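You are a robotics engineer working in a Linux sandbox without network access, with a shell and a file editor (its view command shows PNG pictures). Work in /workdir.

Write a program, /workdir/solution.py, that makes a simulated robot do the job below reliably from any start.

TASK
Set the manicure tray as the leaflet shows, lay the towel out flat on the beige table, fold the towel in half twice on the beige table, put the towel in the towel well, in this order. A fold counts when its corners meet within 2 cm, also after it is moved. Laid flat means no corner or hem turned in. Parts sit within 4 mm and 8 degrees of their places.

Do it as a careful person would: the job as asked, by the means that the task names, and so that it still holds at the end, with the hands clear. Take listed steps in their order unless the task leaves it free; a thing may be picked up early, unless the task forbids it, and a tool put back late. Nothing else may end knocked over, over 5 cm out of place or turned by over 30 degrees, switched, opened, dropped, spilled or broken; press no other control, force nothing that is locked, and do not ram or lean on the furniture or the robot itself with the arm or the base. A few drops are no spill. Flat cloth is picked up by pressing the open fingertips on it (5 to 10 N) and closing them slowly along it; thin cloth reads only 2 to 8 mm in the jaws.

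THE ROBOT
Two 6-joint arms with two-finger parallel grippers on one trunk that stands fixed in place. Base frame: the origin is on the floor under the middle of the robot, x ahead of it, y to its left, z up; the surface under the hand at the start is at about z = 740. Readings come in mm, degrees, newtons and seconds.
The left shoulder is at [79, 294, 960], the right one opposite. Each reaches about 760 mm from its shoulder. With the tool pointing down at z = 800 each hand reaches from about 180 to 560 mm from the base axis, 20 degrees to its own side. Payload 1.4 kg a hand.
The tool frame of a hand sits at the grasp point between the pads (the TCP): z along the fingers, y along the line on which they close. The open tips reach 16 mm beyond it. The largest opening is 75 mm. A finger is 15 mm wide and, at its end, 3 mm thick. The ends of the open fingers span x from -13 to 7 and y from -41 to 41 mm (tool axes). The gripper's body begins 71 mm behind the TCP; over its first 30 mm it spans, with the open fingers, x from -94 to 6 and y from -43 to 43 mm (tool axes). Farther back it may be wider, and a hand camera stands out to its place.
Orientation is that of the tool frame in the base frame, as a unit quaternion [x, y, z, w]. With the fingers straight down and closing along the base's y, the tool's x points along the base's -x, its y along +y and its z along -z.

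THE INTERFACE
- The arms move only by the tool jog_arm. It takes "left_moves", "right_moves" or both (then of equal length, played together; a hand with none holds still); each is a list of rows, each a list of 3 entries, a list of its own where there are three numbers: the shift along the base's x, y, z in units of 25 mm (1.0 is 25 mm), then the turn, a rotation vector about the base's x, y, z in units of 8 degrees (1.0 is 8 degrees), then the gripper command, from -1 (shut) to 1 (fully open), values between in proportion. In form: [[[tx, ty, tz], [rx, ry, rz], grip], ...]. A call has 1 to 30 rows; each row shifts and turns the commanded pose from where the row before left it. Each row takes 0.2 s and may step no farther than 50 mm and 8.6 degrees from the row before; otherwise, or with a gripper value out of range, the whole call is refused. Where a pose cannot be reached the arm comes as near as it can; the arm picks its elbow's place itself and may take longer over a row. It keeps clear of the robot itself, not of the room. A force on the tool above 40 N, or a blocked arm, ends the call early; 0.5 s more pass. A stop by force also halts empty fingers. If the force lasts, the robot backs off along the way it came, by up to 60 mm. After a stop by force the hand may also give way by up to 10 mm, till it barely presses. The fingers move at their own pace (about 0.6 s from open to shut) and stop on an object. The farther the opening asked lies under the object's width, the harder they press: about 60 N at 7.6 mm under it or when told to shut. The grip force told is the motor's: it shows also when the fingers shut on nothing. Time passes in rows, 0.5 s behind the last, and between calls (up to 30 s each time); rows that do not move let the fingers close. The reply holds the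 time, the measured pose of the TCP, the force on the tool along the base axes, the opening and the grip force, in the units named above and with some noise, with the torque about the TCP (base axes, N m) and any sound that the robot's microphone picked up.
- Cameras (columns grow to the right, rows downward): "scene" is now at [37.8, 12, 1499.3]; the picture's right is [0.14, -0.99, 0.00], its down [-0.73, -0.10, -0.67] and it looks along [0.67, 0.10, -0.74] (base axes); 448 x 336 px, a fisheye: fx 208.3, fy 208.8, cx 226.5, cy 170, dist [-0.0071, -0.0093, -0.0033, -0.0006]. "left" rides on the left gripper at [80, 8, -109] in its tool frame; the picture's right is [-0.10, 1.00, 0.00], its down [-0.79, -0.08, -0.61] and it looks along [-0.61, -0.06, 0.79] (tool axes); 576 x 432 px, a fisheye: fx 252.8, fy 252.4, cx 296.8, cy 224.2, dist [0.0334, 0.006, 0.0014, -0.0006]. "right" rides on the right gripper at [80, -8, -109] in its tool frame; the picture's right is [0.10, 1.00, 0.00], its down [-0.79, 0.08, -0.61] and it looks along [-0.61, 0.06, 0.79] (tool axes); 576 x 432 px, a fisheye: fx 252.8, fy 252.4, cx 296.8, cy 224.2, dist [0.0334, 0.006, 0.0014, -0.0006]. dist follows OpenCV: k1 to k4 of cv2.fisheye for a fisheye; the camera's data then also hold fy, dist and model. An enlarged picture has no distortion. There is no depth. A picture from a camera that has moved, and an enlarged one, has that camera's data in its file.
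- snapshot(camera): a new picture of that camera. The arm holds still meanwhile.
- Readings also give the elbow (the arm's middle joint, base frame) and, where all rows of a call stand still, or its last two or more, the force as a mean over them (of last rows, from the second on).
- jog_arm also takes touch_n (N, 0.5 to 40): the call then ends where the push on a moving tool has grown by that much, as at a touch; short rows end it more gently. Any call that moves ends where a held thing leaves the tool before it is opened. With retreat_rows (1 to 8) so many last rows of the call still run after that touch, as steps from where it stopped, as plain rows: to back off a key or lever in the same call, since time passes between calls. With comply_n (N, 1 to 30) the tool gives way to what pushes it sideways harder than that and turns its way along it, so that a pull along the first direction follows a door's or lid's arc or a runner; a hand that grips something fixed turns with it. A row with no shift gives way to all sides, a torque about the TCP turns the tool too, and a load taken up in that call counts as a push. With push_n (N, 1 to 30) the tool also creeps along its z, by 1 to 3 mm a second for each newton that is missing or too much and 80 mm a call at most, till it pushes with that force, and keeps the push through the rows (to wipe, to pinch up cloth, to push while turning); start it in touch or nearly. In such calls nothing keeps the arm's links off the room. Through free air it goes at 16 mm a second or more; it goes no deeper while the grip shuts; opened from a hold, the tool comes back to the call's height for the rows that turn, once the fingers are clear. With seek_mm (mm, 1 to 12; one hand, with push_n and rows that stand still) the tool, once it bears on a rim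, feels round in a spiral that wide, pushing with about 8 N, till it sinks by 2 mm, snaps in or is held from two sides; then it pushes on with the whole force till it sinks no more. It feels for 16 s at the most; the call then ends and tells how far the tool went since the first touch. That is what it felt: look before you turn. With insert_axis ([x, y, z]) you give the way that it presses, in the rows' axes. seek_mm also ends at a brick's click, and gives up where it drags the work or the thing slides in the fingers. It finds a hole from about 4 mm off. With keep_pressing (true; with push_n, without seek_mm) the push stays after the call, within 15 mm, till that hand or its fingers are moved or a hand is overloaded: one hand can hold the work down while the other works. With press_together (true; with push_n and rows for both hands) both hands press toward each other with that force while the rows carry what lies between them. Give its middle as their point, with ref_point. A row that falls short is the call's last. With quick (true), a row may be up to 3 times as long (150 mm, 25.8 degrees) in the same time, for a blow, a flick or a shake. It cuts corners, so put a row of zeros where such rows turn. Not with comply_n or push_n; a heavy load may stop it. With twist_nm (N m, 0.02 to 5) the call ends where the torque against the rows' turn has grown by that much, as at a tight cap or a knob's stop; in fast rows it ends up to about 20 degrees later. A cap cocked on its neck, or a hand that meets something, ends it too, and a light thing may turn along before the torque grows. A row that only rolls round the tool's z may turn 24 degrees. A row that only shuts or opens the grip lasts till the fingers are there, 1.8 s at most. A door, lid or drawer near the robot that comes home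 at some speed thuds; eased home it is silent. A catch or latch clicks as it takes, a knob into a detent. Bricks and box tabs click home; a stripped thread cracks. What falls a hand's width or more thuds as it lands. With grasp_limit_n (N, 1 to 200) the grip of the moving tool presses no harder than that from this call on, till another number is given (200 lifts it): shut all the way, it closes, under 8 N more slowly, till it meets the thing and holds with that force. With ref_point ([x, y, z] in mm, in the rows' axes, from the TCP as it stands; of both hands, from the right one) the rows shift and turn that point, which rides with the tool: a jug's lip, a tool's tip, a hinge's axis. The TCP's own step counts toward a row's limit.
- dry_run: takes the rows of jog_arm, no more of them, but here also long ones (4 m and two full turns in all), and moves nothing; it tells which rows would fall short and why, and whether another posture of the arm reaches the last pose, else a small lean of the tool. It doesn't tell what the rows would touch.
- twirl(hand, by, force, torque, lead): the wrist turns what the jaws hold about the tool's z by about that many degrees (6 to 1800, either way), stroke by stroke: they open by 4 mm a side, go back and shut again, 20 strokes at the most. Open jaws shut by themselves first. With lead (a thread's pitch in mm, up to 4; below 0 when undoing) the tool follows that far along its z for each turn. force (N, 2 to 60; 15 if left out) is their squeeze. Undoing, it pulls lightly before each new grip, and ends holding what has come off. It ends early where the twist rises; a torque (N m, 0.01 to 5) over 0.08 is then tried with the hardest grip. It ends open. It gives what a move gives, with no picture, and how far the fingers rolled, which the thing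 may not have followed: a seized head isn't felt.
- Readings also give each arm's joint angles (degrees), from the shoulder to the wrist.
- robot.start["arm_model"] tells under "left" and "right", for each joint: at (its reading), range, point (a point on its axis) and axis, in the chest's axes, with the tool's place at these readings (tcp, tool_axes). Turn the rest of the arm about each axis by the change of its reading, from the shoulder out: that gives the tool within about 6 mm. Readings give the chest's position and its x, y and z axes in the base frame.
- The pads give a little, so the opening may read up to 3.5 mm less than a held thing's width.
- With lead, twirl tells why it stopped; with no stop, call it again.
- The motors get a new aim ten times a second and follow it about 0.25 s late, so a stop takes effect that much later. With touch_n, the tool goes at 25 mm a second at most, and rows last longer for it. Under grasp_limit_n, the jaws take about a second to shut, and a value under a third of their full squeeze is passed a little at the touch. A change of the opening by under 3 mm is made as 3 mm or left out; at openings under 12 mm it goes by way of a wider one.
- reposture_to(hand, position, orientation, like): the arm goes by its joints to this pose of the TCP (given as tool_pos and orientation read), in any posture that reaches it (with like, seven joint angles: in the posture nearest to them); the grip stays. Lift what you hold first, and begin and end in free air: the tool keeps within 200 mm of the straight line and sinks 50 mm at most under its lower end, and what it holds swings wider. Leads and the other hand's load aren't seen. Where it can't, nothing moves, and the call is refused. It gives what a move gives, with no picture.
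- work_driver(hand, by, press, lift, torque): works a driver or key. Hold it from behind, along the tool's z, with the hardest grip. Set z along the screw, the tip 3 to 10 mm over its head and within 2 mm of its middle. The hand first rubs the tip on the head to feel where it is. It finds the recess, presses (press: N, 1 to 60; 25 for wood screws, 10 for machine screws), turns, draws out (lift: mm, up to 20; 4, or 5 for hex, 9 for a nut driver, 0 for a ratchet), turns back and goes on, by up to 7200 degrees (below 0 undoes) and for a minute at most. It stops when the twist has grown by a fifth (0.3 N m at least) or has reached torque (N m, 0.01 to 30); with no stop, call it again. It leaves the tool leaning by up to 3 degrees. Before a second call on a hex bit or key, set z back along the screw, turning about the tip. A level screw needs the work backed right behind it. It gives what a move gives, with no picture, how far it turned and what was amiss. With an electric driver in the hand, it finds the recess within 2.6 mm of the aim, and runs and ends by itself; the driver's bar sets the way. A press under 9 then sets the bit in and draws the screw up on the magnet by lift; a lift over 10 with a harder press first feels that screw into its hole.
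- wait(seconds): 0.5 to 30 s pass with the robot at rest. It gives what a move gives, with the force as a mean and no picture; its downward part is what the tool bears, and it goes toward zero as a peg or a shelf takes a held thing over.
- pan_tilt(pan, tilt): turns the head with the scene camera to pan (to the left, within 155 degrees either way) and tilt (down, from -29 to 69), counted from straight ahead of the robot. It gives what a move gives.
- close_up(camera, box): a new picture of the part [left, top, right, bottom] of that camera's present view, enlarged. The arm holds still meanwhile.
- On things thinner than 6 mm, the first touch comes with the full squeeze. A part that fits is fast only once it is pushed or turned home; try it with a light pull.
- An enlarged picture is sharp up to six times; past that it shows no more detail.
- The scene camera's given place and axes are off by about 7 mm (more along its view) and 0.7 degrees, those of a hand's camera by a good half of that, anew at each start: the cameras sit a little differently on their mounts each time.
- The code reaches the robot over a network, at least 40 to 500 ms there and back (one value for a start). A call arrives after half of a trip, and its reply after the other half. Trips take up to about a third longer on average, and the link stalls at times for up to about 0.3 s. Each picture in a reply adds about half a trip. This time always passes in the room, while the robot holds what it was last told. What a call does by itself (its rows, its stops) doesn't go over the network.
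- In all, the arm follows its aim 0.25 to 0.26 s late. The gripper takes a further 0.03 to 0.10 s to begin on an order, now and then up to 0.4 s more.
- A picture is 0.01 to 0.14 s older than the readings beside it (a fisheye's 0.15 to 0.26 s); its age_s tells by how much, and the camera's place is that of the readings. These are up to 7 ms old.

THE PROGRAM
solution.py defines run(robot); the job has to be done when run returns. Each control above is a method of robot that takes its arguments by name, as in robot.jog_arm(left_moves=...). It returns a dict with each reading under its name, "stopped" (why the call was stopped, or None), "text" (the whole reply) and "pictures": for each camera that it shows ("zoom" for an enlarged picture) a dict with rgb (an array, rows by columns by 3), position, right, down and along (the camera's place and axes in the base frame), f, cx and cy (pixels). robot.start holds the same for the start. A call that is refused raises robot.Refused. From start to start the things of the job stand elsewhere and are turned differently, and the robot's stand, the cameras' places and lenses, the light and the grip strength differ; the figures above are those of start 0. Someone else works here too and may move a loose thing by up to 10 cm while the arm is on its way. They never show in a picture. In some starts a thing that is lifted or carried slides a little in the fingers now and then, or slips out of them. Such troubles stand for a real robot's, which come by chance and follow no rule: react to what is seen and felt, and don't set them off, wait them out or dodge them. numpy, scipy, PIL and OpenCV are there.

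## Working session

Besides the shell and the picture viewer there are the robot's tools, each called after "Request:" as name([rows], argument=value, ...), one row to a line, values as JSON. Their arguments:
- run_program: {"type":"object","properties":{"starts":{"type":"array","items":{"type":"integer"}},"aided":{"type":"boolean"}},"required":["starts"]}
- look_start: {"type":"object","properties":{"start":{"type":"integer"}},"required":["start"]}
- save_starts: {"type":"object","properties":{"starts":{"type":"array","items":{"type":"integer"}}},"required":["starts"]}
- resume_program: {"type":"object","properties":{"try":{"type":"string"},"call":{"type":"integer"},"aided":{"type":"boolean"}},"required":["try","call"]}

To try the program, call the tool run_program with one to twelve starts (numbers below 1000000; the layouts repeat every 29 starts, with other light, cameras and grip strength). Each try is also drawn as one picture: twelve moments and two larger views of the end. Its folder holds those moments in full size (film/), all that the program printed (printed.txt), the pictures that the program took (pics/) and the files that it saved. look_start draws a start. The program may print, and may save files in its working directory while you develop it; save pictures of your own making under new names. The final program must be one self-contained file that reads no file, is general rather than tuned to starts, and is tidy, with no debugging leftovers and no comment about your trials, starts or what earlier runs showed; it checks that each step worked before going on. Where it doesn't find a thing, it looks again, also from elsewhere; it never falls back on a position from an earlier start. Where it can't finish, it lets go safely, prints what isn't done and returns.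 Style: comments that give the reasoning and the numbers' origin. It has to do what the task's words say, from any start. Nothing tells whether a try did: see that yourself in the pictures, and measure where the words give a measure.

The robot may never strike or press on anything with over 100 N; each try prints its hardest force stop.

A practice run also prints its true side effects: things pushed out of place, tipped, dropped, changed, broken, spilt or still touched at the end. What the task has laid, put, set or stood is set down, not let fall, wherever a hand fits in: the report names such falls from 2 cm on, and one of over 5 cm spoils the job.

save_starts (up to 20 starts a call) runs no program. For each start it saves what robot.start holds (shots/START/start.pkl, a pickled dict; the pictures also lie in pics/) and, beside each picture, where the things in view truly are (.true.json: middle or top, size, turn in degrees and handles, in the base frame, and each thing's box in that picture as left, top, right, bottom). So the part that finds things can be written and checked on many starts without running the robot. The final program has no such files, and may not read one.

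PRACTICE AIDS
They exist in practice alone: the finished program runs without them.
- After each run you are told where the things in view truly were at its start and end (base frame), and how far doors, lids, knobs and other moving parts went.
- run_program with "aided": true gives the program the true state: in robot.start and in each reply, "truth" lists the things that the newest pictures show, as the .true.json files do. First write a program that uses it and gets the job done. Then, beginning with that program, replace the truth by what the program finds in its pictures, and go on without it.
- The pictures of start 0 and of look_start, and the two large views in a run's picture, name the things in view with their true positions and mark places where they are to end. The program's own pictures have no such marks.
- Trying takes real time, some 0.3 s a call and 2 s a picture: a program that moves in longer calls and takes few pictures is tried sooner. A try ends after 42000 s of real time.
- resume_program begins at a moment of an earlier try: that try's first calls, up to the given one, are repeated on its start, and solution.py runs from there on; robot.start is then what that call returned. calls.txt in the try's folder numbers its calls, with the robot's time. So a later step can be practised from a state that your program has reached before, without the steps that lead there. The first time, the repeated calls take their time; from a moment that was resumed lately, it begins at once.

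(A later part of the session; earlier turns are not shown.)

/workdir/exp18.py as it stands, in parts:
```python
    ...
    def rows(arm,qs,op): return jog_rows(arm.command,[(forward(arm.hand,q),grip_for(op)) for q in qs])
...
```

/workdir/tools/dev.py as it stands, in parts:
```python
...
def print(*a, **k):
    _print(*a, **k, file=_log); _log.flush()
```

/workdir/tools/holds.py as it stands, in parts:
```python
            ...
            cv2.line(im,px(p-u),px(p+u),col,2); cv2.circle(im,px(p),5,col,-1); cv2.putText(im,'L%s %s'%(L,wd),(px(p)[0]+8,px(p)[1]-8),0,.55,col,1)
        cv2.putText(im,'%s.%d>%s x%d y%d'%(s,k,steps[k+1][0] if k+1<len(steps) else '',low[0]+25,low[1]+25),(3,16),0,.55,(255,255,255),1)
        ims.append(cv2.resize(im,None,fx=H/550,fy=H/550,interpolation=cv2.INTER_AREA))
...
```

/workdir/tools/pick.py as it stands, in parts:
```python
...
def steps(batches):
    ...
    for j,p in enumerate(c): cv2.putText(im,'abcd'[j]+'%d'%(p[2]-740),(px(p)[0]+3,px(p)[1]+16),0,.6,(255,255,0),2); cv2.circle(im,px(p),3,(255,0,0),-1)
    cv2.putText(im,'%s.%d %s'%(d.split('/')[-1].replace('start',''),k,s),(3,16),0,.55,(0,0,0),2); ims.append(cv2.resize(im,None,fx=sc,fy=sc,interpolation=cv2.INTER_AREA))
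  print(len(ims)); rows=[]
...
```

View /workdir/v/a.png

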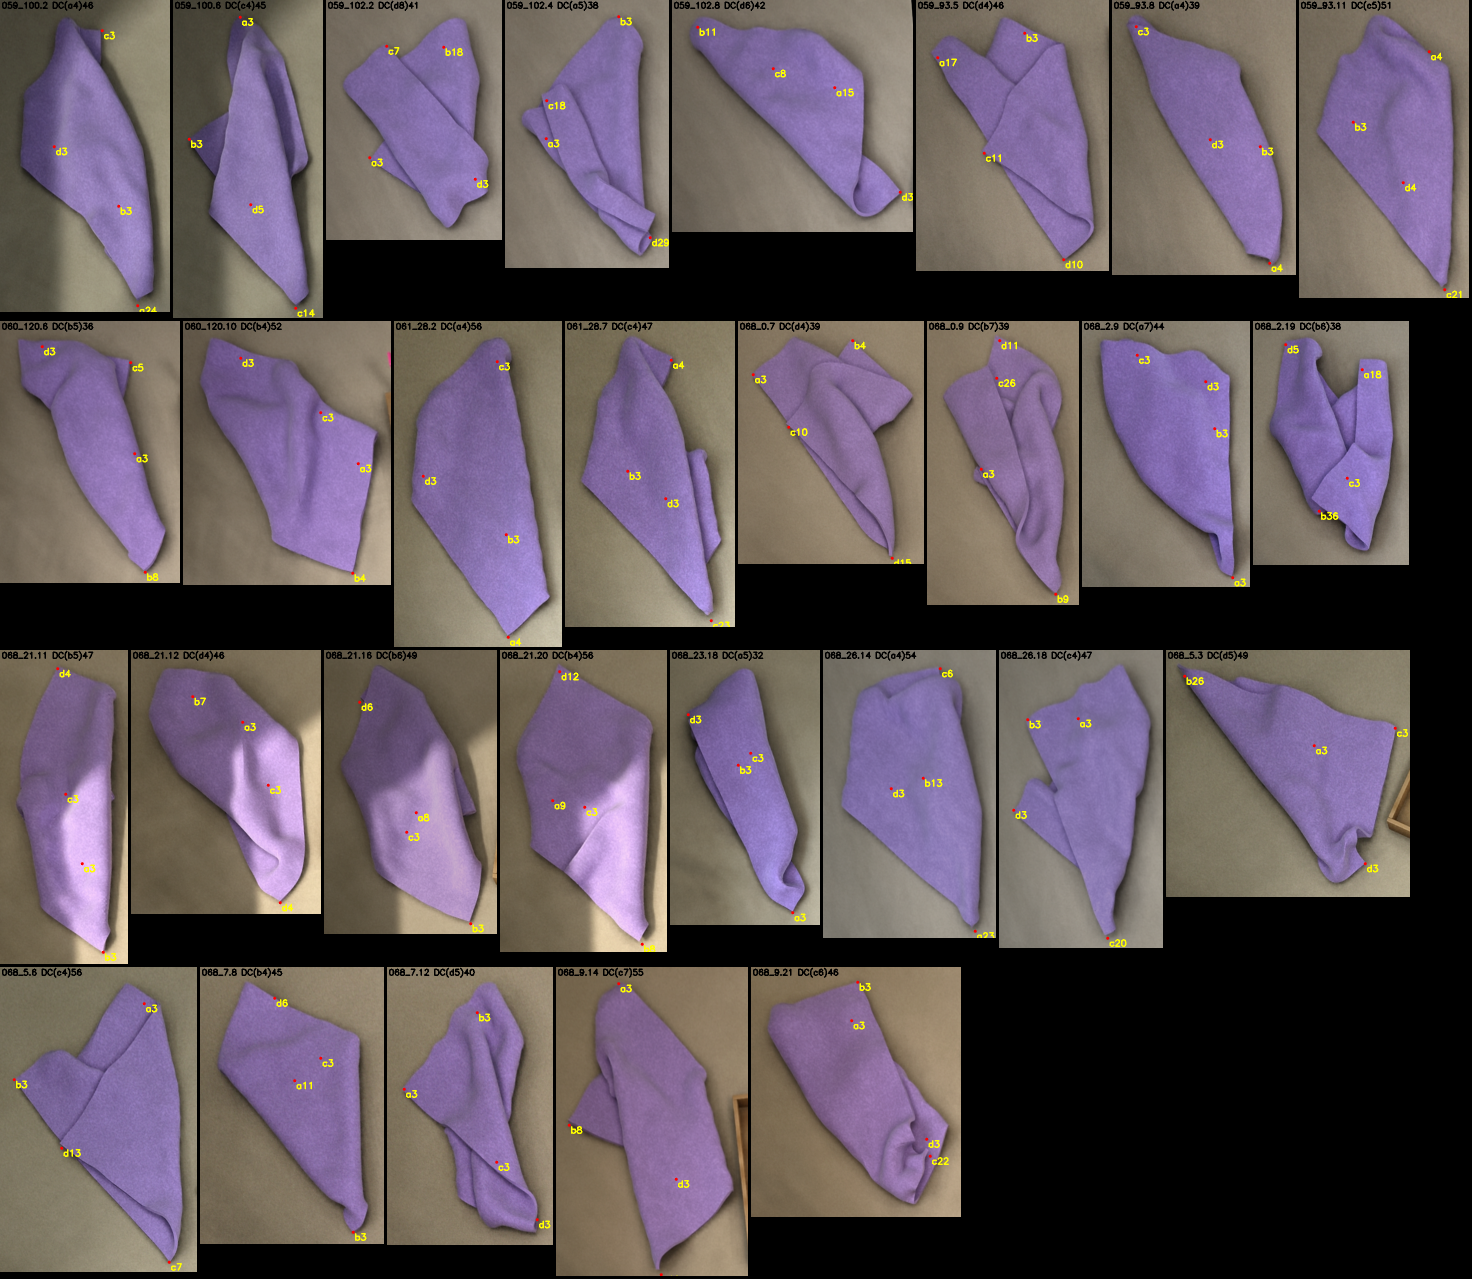

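View /workdir/v/b.png

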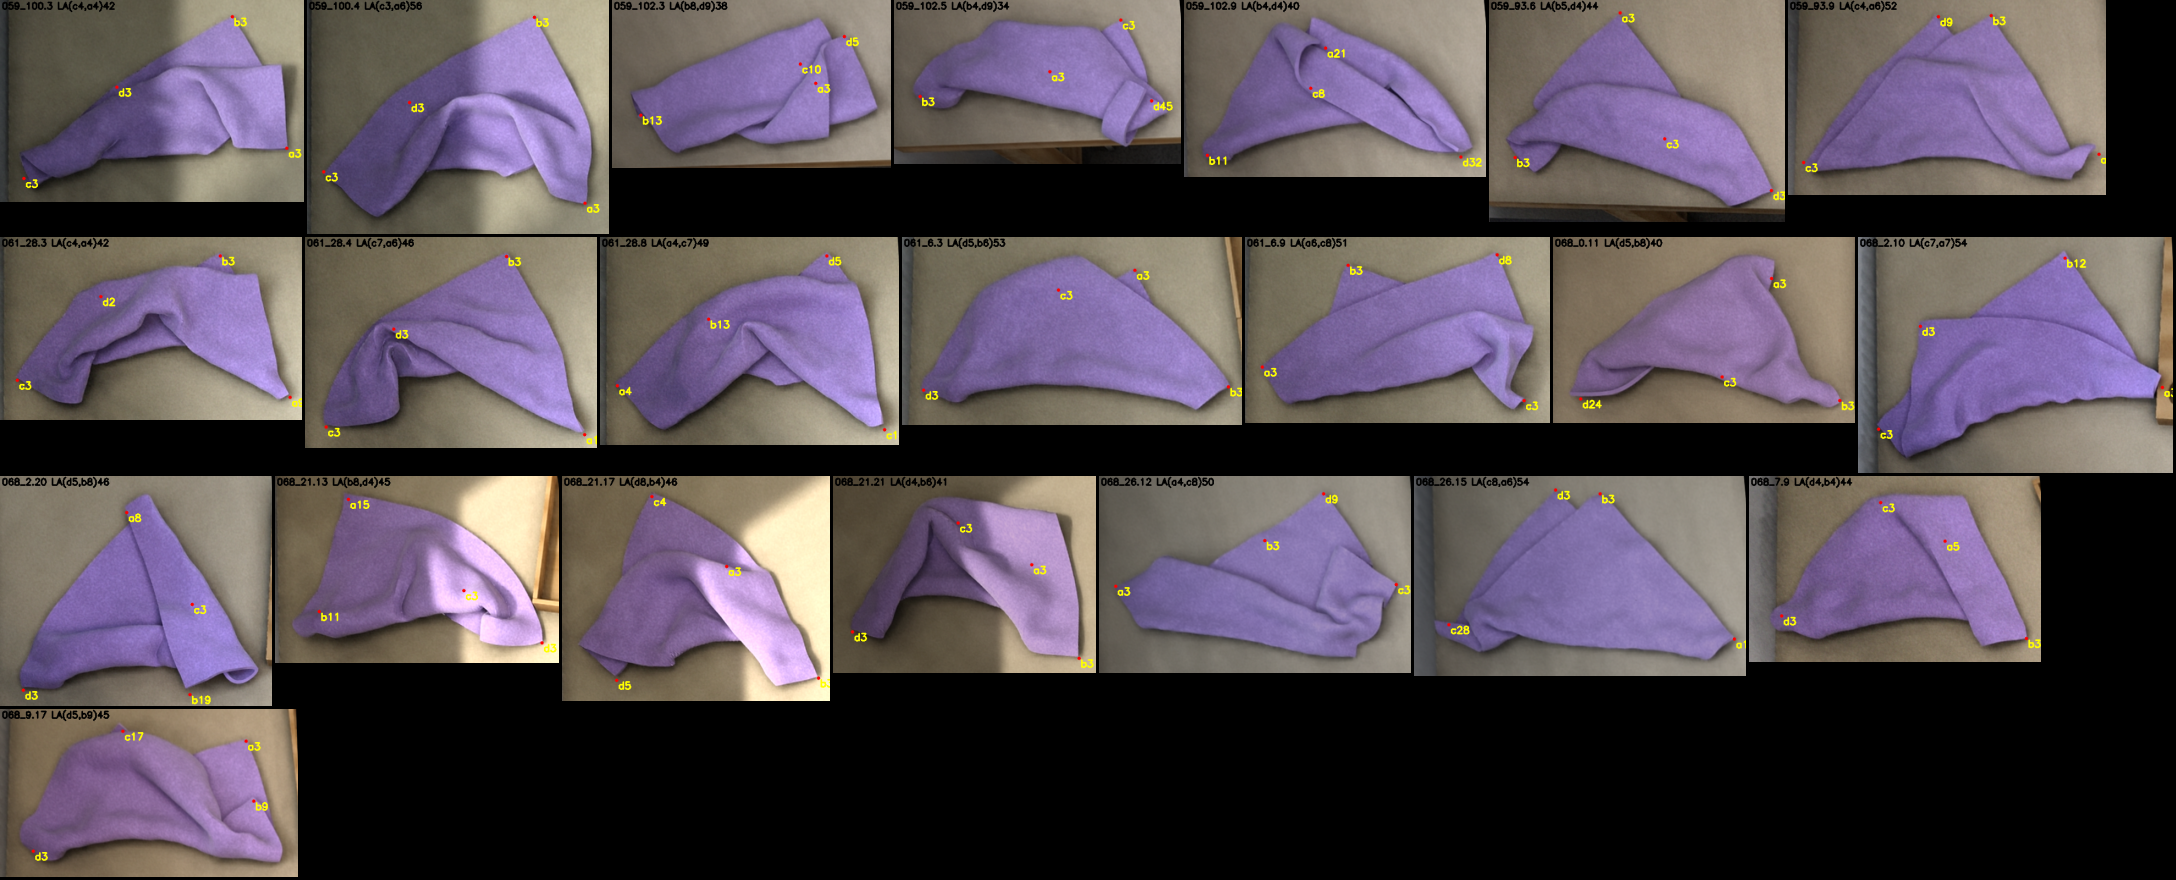

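```bash
cd /workdir && cat > tools/lost.py <<'E'
# well-opened states whose next step was not a success
import sys; sys.path.insert(0,'tools'); from pick import *
S=list(steps(sys.argv[4:])); ims=[]; sc,cols=float(sys.argv[2]),int(sys.argv[3])
for (d,k,f,s),(d2,k2,f2,s2) in zip(S,S[1:]):
    o=int(s.split(')')[1]); o2=int(s2.split(')')[1])
    if d!=d2 or o<58 or s2[:2] in('FF','sm') or (s2[:2]=='LF' and o2>90): continue
    if s2[:2]=='TO' and o2>70: continue
    rgb,low,pts,c=pickle.load(open(f,'rb'))[:4]; im=np.ascontiguousarray(rgb.transpose(1,0,2)[::-1,::-1]); h,w=im.shape[:2]
    px=lambda p:(int(w-1-(p[1]-low[1])/.7),int(h-1-(p[0]-low[0])/.7))
    m=np.zeros((h,w),np.uint8); cv2.fillPoly(m,[np.array([px(p) for p in pts])],1); im=np.clip(im*(130/np.median(im[m>0])),0,255).astype(np.uint8)
    for j,p in enumerate(c): cv2.putText(im,'abcd'[j]+'%d'%(p[2]-740),(px(p)[0]+3,px(p)[1]+16),0,.6,(255,255,0),2); cv2.circle(im,px(p),3,(255,0,0),-1)
    cv2.putText(im,'%s.%d %s'%(d.split('/')[-1].replace('start',''),k,s),(3,16),0,.6,(0,0,0),2); cv2.putText(im,'>%s x%d y%d'%(s2,low[0]+25,low[1]+25),(3,h-8),0,.6,(255,255,255),2); ims.append(cv2.resize(im,None,fx=sc,fy=sc,interpolation=cv2.INTER_AREA))
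print(len(ims)); rows=[]
for a in range(0,min(len(ims),cols*6),cols):
    r=ims[a:a+cols]; hh=max(i.shape[0] for i in r); rows.append(np.hstack([np.pad(i,((0,hh-i.shape[0]),(0,3),(0,0))) for i in r]))
W=max(r.shape[1] for r in rows); cv2.imwrite(sys.argv[1],np.vstack([np.pad(r,((0,3),(0,W-r.shape[1]),(0,0))) for r in rows])[...,::-1])
E
python tools/lost.py v/a.png 0.45 8 059 060 061 068
```

```text
44
```

View /workdir/v/a.png

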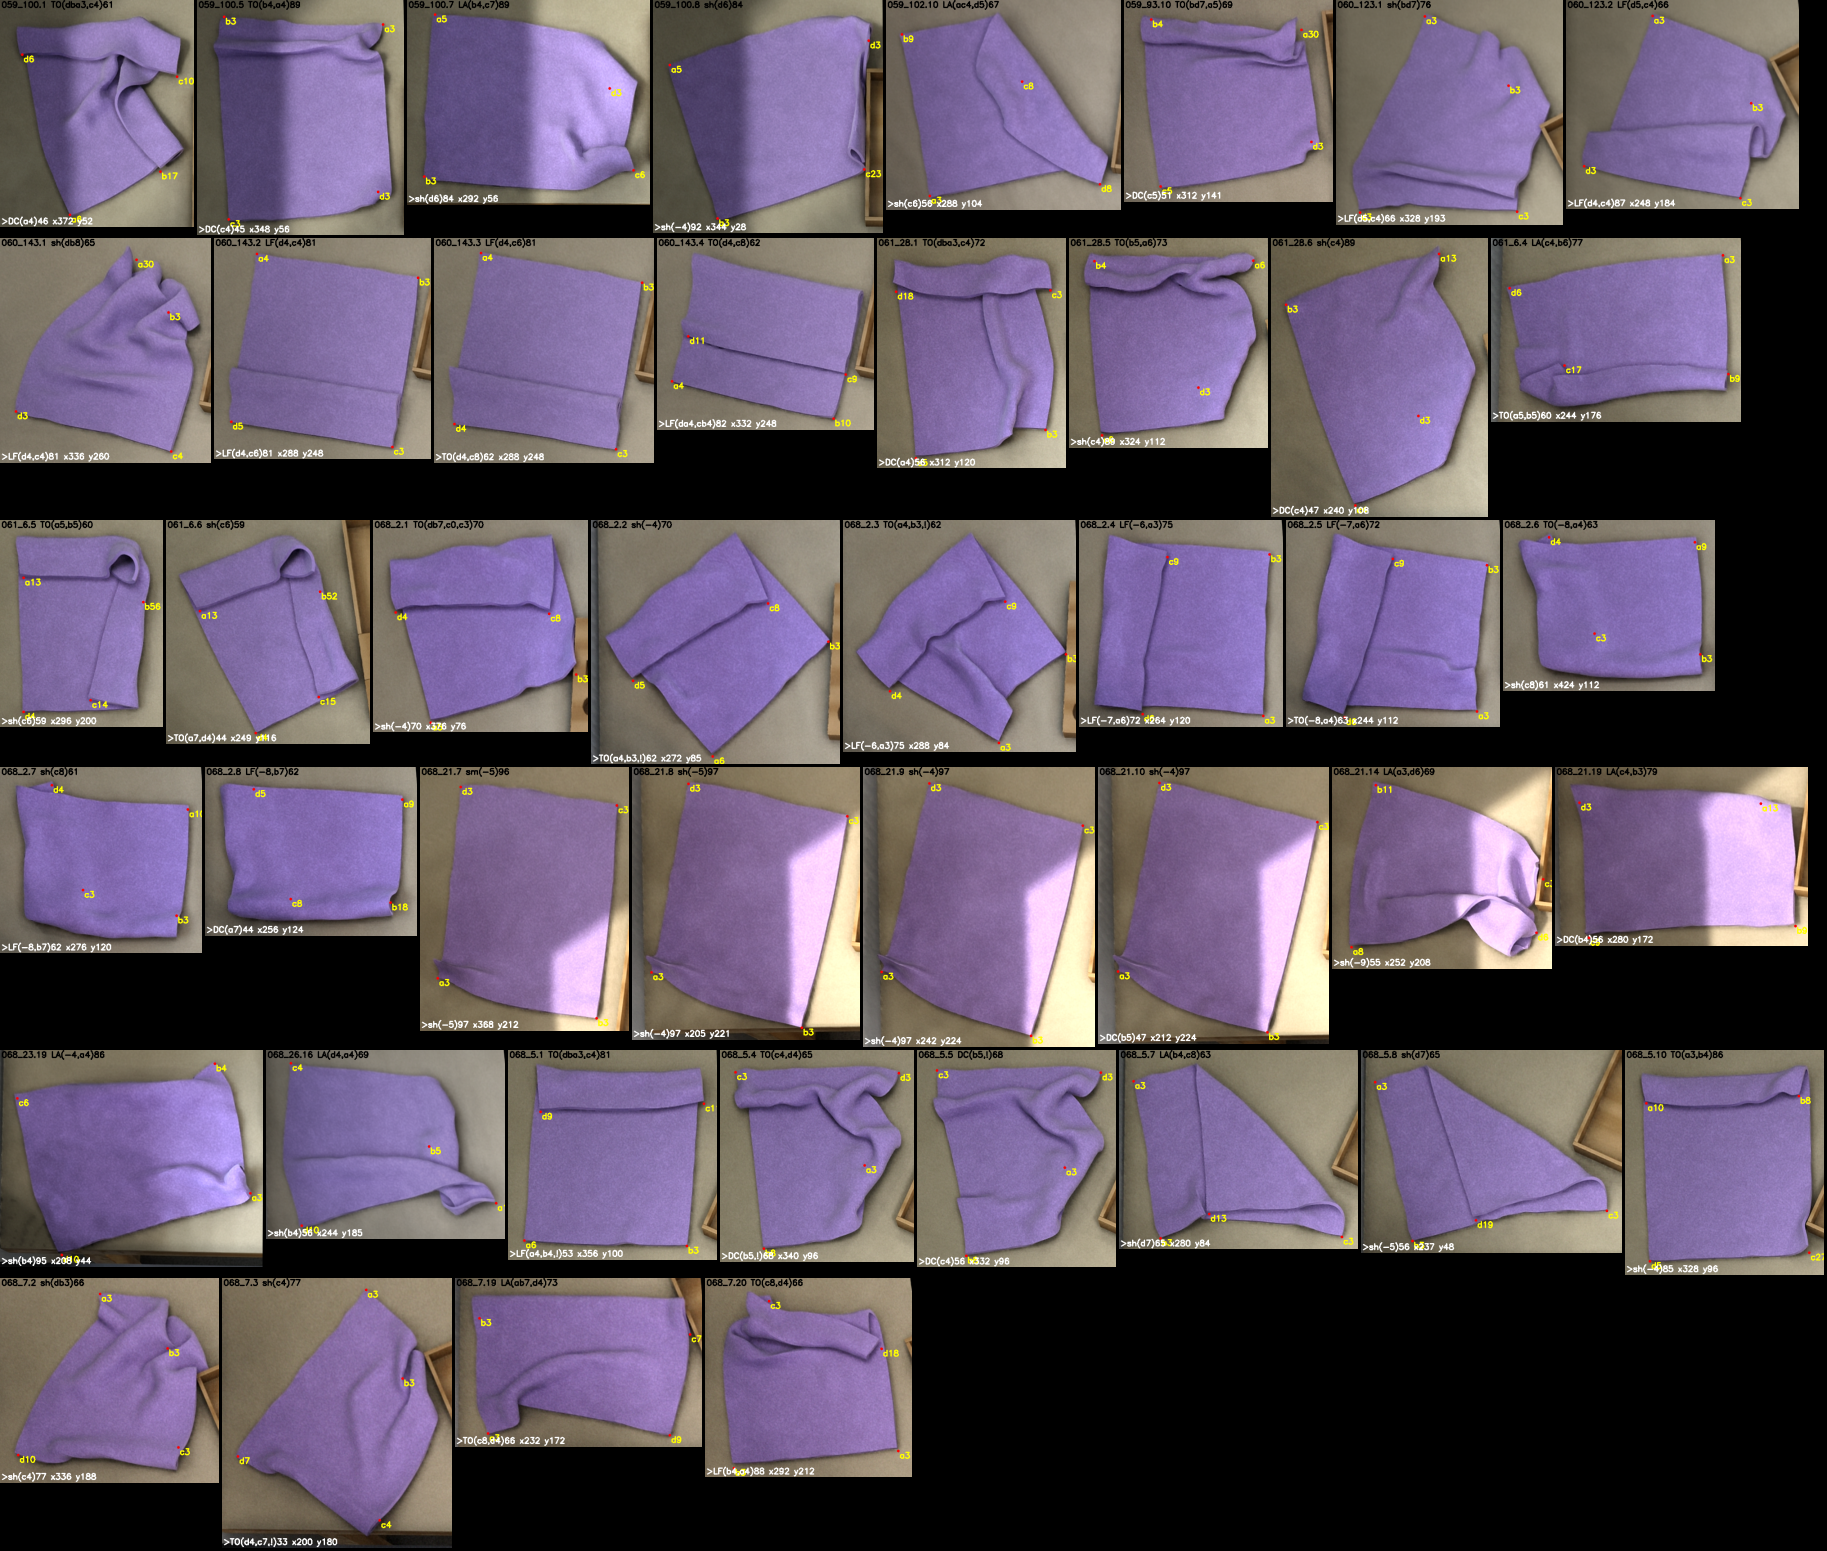

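```bash
cd /workdir && sed -n 1,12p runs/068_start5/log.txt | cut -c1-230; echo; sed -n 1,14p runs/068_start7/log.txt | cut -c1-420; echo; grep -n -E "site|room|Tray|push" runs/068_start21/log.txt | cut -c1-200; cat src/f_room.py
```

```text
  room 26 26 [414.8 -69.2 157.3]
  push right 13.75010970229124 [ 0.  0. -1.] 0.5056799122101517
  room 2 2 [410.4 -91.9 155.6]
site [270. 104.] 0 fold 1 [360. 120.] -20 202.0 419.0
None call 36 t 40 [[556, 203, 746], [462, 159, 743], [305, 135, 743], [511, 219, 757]] open 0.26 top 809.0 sides [103 158 223  49] area 231 rect [273. 131.]
 pinch left [498.2 181.1] L 2 op 56.0 cost 23 yaw 21 tilt 10 -> 3.0
 pinch right [352.1 136.1] L 1 op 54.0 cost 21 yaw 70 tilt 38 -> 4.2
turn_over call 69 t 114 [[359, 374, 746], [351, 121, 743], [572, 94, 751], [560, 349, 749]] open 0.81 top 765.0 sides [253 222 254 202] area 692 rect [287. 265.]
 pinch left [399.5 355.2] L 1 op 54.0 cost 21 yaw -96 tilt 20 -> 4.0
 pinch right [392.7 132.8] L 1 op 54.0 cost 21 yaw 84 tilt 38 -> 4.0
Towel: no clear way to carry the cloth
  let ['r miss [3, 0, -3] slant 0 yaw 0'] [[382, 132]] [[384, 369, 803], [380, 122, 804], [556, 100, 749], [535, 350, 750]]

  room 30 30 [ 412.8   31.5 -157.9]
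  push right 11.10447393048064 [ 0.  0. -1.] -0.6545557736660255
  room 4 4 [ 420.6    6.3 -156.9]
site [250. 208.] 0 fold -1 [300. 216.] 0 202.0 521.0
None call 36 t 51 [[592, 303, 744], [511, 242, 743], [366, 139, 767], [540, 308, 752]] open 0.25 top 811.0 sides [101 179 243  52] area 226 rect [279. 117.]
  STOP the arm stopped: stopped in row 10 (left hand): the force on the tool passed its limit at 40 N (the readings are from after the stop); the commanded p [('left', [4.0, 56.0, -13.0, -45.0, -5.0, 44.0], {}), ('right', [-0.0, -46.0, 5.0, -35.0, -0.0, -0.0], {})]
Towel: the arm stopped: stopped in row 10 (left hand): the force on the tool passed its limit at 40 N (the readings are from after the stop); the commanded pose is now the measured one
shift call 53 t 86 [[601, 294, 746], [517, 238, 743], [366, 139, 767], [519, 329, 744]] open 0.29 top 805.0 sides [100 182 245  88] area 247 rect [275. 131.]
 pinch left [513.6 290.6] L 2 op 56.0 cost 0 yaw 55 tilt 0 -> 3.2
shift call 69 t 121 [[603, 346, 743], [519, 241, 743], [364, 225, 743], [353, 474, 750]] open 0.66 top 778.0 sides [134 155 249 280] area 549 rect [294. 259.]
 pinch left [382.2 252.1] L 1.5 op 54.0 cost 2 yaw -25 tilt 10 -> 4.5
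shift call 86 t 159 [[575, 287, 743], [438, 231, 743], [217, 267, 744], [316, 487, 747]] open 0.77 top 773.0 sides [149 223 241 327] area 654 rect [328. 247.]
 pinch left [326.5 459.3] L 0 op 46.0 cost 22 yaw -261 tilt 30 -> 4.0
 pinch right [225.8 290.8] L 0 op 46.0 cost 49 yaw -231 tilt 49 -> 6.9

1:  room 71 33.0 [417.1  74.3 172.8]
2:  push left 15.962472708945931 [ 0.4 -0.3 -0.9] 0.9576325351439475
3:  room 33 -5.141178952174712 [413.3  36.1 173.1]
4:site [240. 224.] -5 fold 1 [310. 224.] -5 196.0 534.0


def hand_shape():
    """Spheres (x, y, z, radius; tool axes) over the shut gripper, and how each moves as it opens.

    A finger is a wedge: its back edge slants to x = -94 and it thickens from 3 to 33 mm."""
    spheres = []
    for z, back in ((16, -9), (8, -14), (-1, -21), (-10, -30), (-19, -40), (-28, -52), (-37, -70), (-46, -94), (-57, -94)):
        for x in np.linspace(back, 6, int((6 - back) / 13) + 2):
            spheres += [(x, side * y, z, 0, side) for y in (0, 3 + 0.4 * (16 - z)) for side in (-0.5, 0.5)]
    spheres = [(x, 2 * y, z, r, side) for x, y, z, r, side in spheres]
    spheres += [(x, y, -73, 14, 0) for x in (-82, -56, -30, -6) for y in (-33, -11, 11, 33)]       # rail
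    spheres += [(-44, 0, z, 31, 0) for z in (-100, -130, -160)] + [(-82, 0, -100, 18, 0)]          # motors
    spheres += [(x, 0, -124, 12, 0) for x in (10, 35, 60)] + [(88, y, -120, 17, 0) for y in (-8, 8)]  # camera
    return np.array(spheres, float)


HAND_SHAPE = hand_shape()
LOW_THINGS = ("board", "file holder", "pusher holder", "tray")


def arm_shapes(arm, joints, opening):
    """Spheres over the hand, what it carries and the links, for each set of joint angles.

    The centres come twice: where they truly are, and where the robot reads them to be."""
    own = np.vstack([HAND_SHAPE[:, :3] + HAND_SHAPE[:, 4:] * [0, opening, 0], arm.load[:, :3]])
    both = np.array([joints, np.subtract(joints, arm.fix[:6])])
    p, R, (shoulder, elbow, joint, wrist, outward) = forward(arm.hand, both, links=True)
    links = [wrist + 35 * outward, wrist + 62 * outward, joint, joint + 45 * outward, (shoulder + 2 * elbow) / 3]
    links += [elbow + t * (joint - elbow) for t in (0.0, 0.2, 0.4, 0.6, 0.8)]
    centres = np.concatenate([own @ np.swapaxes(R, -1, -2) + p[..., None, :], np.stack(links, -2)], -2)
    centres[0] = centres[0] @ arm.foot[0].T + arm.foot[1]
    return centres, np.r_[HAND_SHAPE[:, 3], arm.load[:, 3], 36, 36, 44, 36, 44, 52, 48, 44, 42, 42]


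def gaps_to(solids, centres, radii):
    gaps, middles = np.full(len(centres), 999.0), centres[:, :len(HAND_SHAPE)].mean(1)
    for solid in solids:
        # The whole hand lies within 170 mm of its middle; farther things can only meet the links.
        near = solid.distance(middles) < 230
        gaps = np.minimum(gaps, (solid.distance(centres[:, -10:]) - radii[-10:]).min(1))
        if near.any():
            gaps[near] = np.minimum(gaps[near], (solid.distance(centres[near]) - radii).min(1))
    return gaps


def gaps_between(shapes, other):
    """Gaps from many postures of one arm to one of the other, less 10 mm for their sway.

    The robot's self-check keeps a hand some 20 to 30 mm farther off the other arm's links."""
    def coarse(centres, radii):
        # Every fifth of the fingers' points will do for this.
        some = (radii > 0) | (np.arange(len(radii)) % 5 == 0)
        return centres[..., some, :], (radii + np.r_[np.zeros(len(radii) - 10), [16] * 5, [26] * 5])[some]

    (own, radii), (far, far_radii) = coarse(*shapes), coarse(*other)
    apart = [(spatial.distance.cdist(a.reshape(-1, 3), b) - far_radii).min(1) for a, b in zip(own, far)]
    return (np.min(apart, 0).reshape(-1, len(radii)) - radii).min(1) - 10


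def nearness(gaps):
    """Cost of coming near things; under 6 mm it outweighs all else."""
    return 0.04 * np.clip(25 - gaps, 0, None) ** 2 + 1000 * (gaps < 6)


def strain(arm, joints):
    """Cost of coming near the joints' limits."""
    return 0.15 * np.clip(10 - arm.margin(np.asarray(joints)), 0, None) ** 2


class Solid:
    """A box, or a cylinder about its own z, that the arms keep clear of."""

    def __init__(self, centre, R, half, cylinder=False):
        self.centre, self.R, self.half, self.cylinder = np.array(centre, float), R, np.array(half, float), cylinder

    def distance(self, points):
        d = np.abs((points - self.centre) @ self.R)
        if self.cylinder:
            d = np.stack([np.hypot(d[..., 0], d[..., 1]) - self.half[0], d[..., 2] - self.half[2]], -1)
        else:
            d = d - self.half
        return np.linalg.norm(np.maximum(d, 0), axis=-1) + np.minimum(d.max(-1), 0)


def upright_box(low, high):
    return Solid((np.array(low) + high) / 2, np.eye(3), (np.array(high) - low) / 2)


class Room:
    """What stands around the arms, and ways between it."""

    def __init__(self, arms):
        self.arms = arms
        self.solids = {}
        self.caution = 0.0
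        # The robot's own beam, mast and arm feet, as far as its self-check keeps an arm off them.
        self.body = [upright_box([-100, -440, 745], [163, 440, 856]), Solid([10, 0, 1200], np.eye(3), [63, 63, 400], True)]
        self.body += [Solid([60, 300 * side, 920], np.eye(3), [60, 60, 75], True) for side in SIDE.values()]

    @contextlib.contextmanager
    def careful(self, mm):
        """Meanwhile every gap counts as so much less; for ways that the self-check has refused."""
        self.caution = mm
        try:
            yield
        finally:
            self.caution = 0.0

    def floor(self, points, margin):
        """Height of the table, or of the low things on it, under these points; edges count margin mm wider."""
        height = np.full(points.shape[:-1], TABLE_Z)
        for name in LOW_THINGS:
            if name in self.solids:
                solid = self.solids[name]
                own = (points[..., :2] - solid.centre[:2]) @ solid.R[:2, :2]
                height[(np.abs(own) < solid.half[:2] + margin).all(-1)] = solid.centre[2] + solid.half[2]
                if name == "tray":
                    height[(np.abs(own - WELL_CENTRE) < WELL_HALF - margin).all(-1)] = TABLE_Z + TRAY_FLOOR
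        return height

    def other_arm(self, arm):
        centres, radii = arm_shapes(arm.other, [arm.other.joints()], arm.other.opening)
        return centres[:, 0], radii

    def gaps(self, arm, joints, opening, skip=()):
        """For each set of joint angles the least distance to anything, the other arm included."""
        gaps, shapes = self.gaps_to_things(arm, joints, opening, skip)
        return np.minimum(gaps, gaps_between(shapes, self.other_arm(arm)) - self.caution)

    def gaps_to_things(self, arm, joints, opening, skip=()):
        (centres, read), radii = shapes = arm_shapes(arm, joints, opening)
        # The fingertips have to work near the table, so there the gap counts from their
        # own level: it is only asked that the rest of the hand stays higher up.
        slack = np.zeros(len(radii))
        slack[:len(HAND_SHAPE)] = np.clip(HAND_SHAPE[:, 2] + 40, 0, 56) * 0.5
        slack[len(HAND_SHAPE):len(HAND_SHAPE) + len(arm.load)] = 30
        # The self-check goes by the joints' readings, not by their true angles.
        return np.min([(centres[..., 2] - radii + slack).min(1) - TABLE_Z,
                       gaps_to([solid for name, solid in self.solids.items() if name not in skip], centres, radii) - self.caution / 3,
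                       gaps_to(self.body, centres, radii) + 12, gaps_to(self.body, read, radii) - 4 - self.caution], 0), shapes

    def route(self, arm, goal, opening, start=None, skip=(), keep=25.0):
        """Corners in joint space of a short way to goal that keeps so many mm off things.

        The shortest way through a set of likely and random postures is tried leg by leg."""
        start = arm.joints() if start is None else start
        ends = self.gaps(arm, [start, goal], opening, skip)
        ends_p = arm.forward([start, goal])[0]

        def clear(joints):
            away = np.linalg.norm(arm.forward(joints)[0][:, None] - ends_p, axis=2)
            need = np.minimum(keep, (np.minimum(ends, 12.0) - 3.0 + 0.1 * away).min(1))
            return self.gaps(arm, joints, opening, skip) >= need

        def raised(q, mm):
            p, R = arm.forward(q)
            for lean in (0, 15, 30):
                heading = rz(arm.heading(p))
                up = arm.inverse(p + mm * UP, heading @ ry(-lean) @ heading.T @ R)
                if arm.margin(up) > 2:
                    return up
            return q

        if clear(arm.curve([goal], 25.0, start)).all():
            return [goal]
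        rng = np.random.default_rng(0)
        vias = [raised(q, mm) for q in (start, (start + goal) / 2, goal) for mm in (40, 90, 160)]
        vias += [np.array([q[0], -10, -5, -20, 0, q[5]]) for q in (start, goal)]
        vias += [start + (goal - start) * rng.uniform() + rng.normal(0, 0.3 + k / 70, 6) * [20, 20, 20, 25, 20, 40]
                 - [0, 12, 0, 0, 0, 0] for k in range(90)]
        vias += [arm.inverse(p + rng.normal(0, 50, 3) + 50 * UP, R) for p, R in map(arm.forward, (start, goal)) for _ in range(25)]
        vias = np.array(vias)[arm.margin(np.array(vias)) > 2]
        nodes = np.vstack([start, goal, vias[clear(vias)]])
        cost = spatial.distance.squareform(spatial.distance.pdist(nodes * [1, 1, 1, 0.6, 0.6, 0.3]) + 8.0)
        tried = set()
        for _ in range(60):
            before = csgraph.dijkstra(cost, indices=1, return_predecessors=True)[1]
            if before[0] < 0:
                break
            way = [0]
            while way[-1] != 1:
                way.append(before[way[-1]])
            for a, b in zip(way[:-1], way[1:]):
                if (a, b) not in tried and not clear(arm.curve([nodes[b]], 25.0, nodes[a])).all():
                    cost[a, b] = cost[b, a] = 0.0
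                    break
                tried.add((a, b))
            else:
                return list(nodes[way[1:]])
        if keep < 25:
            raise NoWay("no clear way for the %s arm" % arm.hand)
        first, last = (self.way_out(arm, q, opening, skip) for q in (start, goal))
        return first[1:] + self.route(arm, last[-1], opening, first[-1], skip, 12.0) + last[-2::-1]

    def way_out(self, arm, q, opening, skip):
        """Small steps out of a tight place, each to where the arm is freest."""
        rng, way, gap = np.random.default_rng(0), [q], self.gaps(arm, [q], opening, skip)[0]
        for _ in range(14):
            tries = np.array([t for t in way[-1] + rng.normal(0, 1, (60, 6)) * [1.2, 1.5, 2, 3, 3, 4] if arm.margin(t) > 0] or way[-1:])
            gaps = self.gaps(arm, tries, opening, skip)
            if gap > 50 or gaps.max() <= gap:
                break
            way, gap = way + [tries[gaps.argmax()]], gaps.max()
        return way

    def travel(self, arm, goal, opening=None, step=35.0, skip=(), then=()):
        """Goes to goal on a way that the self-check passes, as it must the joint angles that then follow."""
        for caution in (0.0, 12.0, 30.0):
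            with self.careful(caution):
                corners = self.route(arm, goal, max(arm.opening, opening or 0.0), skip=skip)
            if allowed({arm: arm.curve(corners, step) + list(then)}):
                return arm.swing(corners, opening, step)
        raise NoWay("the %s arm would meet the robot itself" % arm.hand)
```

```bash
cd /workdir && cat tools/plan_test.py | head -60; grep -n "def allowed" -A22 src/e_arm.py; grep -n -E "^ *(7[0-9]|8[0-9]|9[0-9]) " runs/068_start5/calls.txt | cut -c1-200 | head -40
```

```text
# planning only, on an ideal robot, for every layout: heap hem -> turn_over -> lay_toward
import time,io,contextlib
src=open('/workdir/tools/mock.py').read(); exec(src[:src.index('os.makedirs')]); exec(open('/workdir/tools/devcloth.py').read())
class M2(Mock):
    def dry_run(s,**k): return dict(text='ok')
def fake(n):
    m=M2(n); m.truth=truth(n); rig=Rig(m); t=m.truth; tb=t['beige table']; rig.front=tb['top'][0]-412; rig.side=tb['top'][1]+915
    for a in rig.arms.values(): a.set_fix(np.zeros(29))
    rig.room.solids["wall"] = upright_box([-600, rig.side + 12, 0], [1500, rig.side + 500, 2500]); rig.room.solids["sill"] = upright_box([-600, rig.side - 38, 985], [rig.front + 200, rig.side + 500, 1035])
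    tr=t['manicure tray']; rig.set_tray(np.r_[tr['centre'][:2],tr['yaw']])
    true_solids(rig,m)
    for k in [k for k in rig.room.solids if ' ' in k and not k.startswith('set') and k!='manicure board']: del rig.room.solids[k]
    for h,a in rig.arms.items(): m.pose[h]=a.command=forward(h,rig.rest_joints(h)); a.read(m.rep())
    rig.overview(); return m,rig
def poly(P):
    P=np.array(P,float); pts=np.vstack([a+(b-a)*np.arange(0,1,1/np.linalg.norm(b-a))[:,None] for a,b in zip(P,np.roll(P,-1,0))]); return Outline(pts)
if __name__=='__main__':
  o0,c0=pickle.load(open('/workdir/runs/026_start19/t01.pkl','rb'))[2:]
  for n in map(int,sys.argv[1:]):
    m,rig=fake(n); T=Towel(rig); c=np.array(m.truth['towel']['own_corners'])[:,:2]
    R=rz(direction(c[0]-c[2])-direction(c0[0,:2]-c0[2,:2]))[:2,:2]; o=Outline((o0-c0[2,:2])@R.T+c[2]); t0=time.process_time(); msg=[]
    hems=hems_of(o); h=hems[0]; S=T.site
    for name,f in (('heap',lambda: T.turn_over(h) if T.room_for_right(h) else (msg.append('SHIFT'),T.shift(o,h))),('toward',lambda:T.lay_toward(hems_of(poly([S.at(0,0),S.at(332,0),S.at(332,260),S.at(0,260)]))[0] if 0 else min(hems_of(poly([S.at(0,0),S.at(332,0),S.at(332,260),S.at(0,260)]))[:2],key=lambda h:h.holds[0][0][0])))):
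        try: f(); rig.rest_both()
        except Trouble as e:
            msg.append((name,str(e),[a.pose()[0].round().tolist() for a in rig.arms.values()])); m,rig=fake(n); T=Towel(rig)
    print(n,S.origin,'%.0f'%direction(S.ahead),'reach %.0f'%S.reach(738),'hem cost %.0f span %.0f'%(h.cost,h.span),[round(x.cost) for x in hems[1:3]],'cpu %.0f t %.0f'%(time.process_time()-t0,m.t),msg,flush=True)
101:def allowed(ways):
102-    """Whether the robot's self-check passes these runs of true joint angles, {arm: joints}."""
103-    moves = {}
104-    for arm, joints in ways.items():
105-        picks = np.linspace(0, len(joints) - 1, min(len(joints), 30)).round().astype(int)
106-        moves[arm.hand + "_moves"] = jog_rows(arm.command, [(forward(arm.hand, arm.to_reading(joints[k])), arm.grip) for k in picks])
107-    try:
108-        return "would meet" not in arm.robot.dry_run(**moves)["text"]
109-    except arm.robot.Refused:
110-        return True
111-
112-
113-def jog_rows(pose, steps):
114-    rows = []
115-    for (p, R), grip in steps:
116-        rows.append([((p - pose[0]) / 25).tolist(), (np.degrees(rotvec(R @ pose[1].T)) / 8).tolist(), grip])
117-        pose = p, R
118-    return rows
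119-
120-
121-class Arm:
122-    """Moves one arm through true poses, making up for its reading errors and its friction."""
123-
70:70 116.9 s dry_run
71:71 120.9 s jog_arm
72:72 124.7 s jog_arm
73:73 124.8 s snapshot
74:74 126.2 s jog_arm
75:75 127.2 s jog_arm
76:76 132.4 s jog_arm
77:77 132.5 s dry_run
78:78 138.5 s jog_arm
79:79 138.6 s snapshot
80:80 140.0 s jog_arm
81:81 145.4 s jog_arm
82:82 145.5 s dry_run
83:83 147.9 s jog_arm
84:84 154.4 s snapshot
85:85 157.4 s jog_arm
86:86 157.5 s dry_run
87:87 163.2 s jog_arm
88:88 164.0 s reposture_to
89:89 164.5 s dry_run
90:90 168.5 s jog_arm
91:91 168.5 s snapshot
92:92 171.6 s jog_arm
93:93 171.7 s dry_run
94:94 177.1 s jog_arm
95:95 177.8 s reposture_to
96:96 177.9 s snapshot
97:97 178.0 s close_up
98:98 178.1 s snapshot
99:99 178.3 s close_up
```

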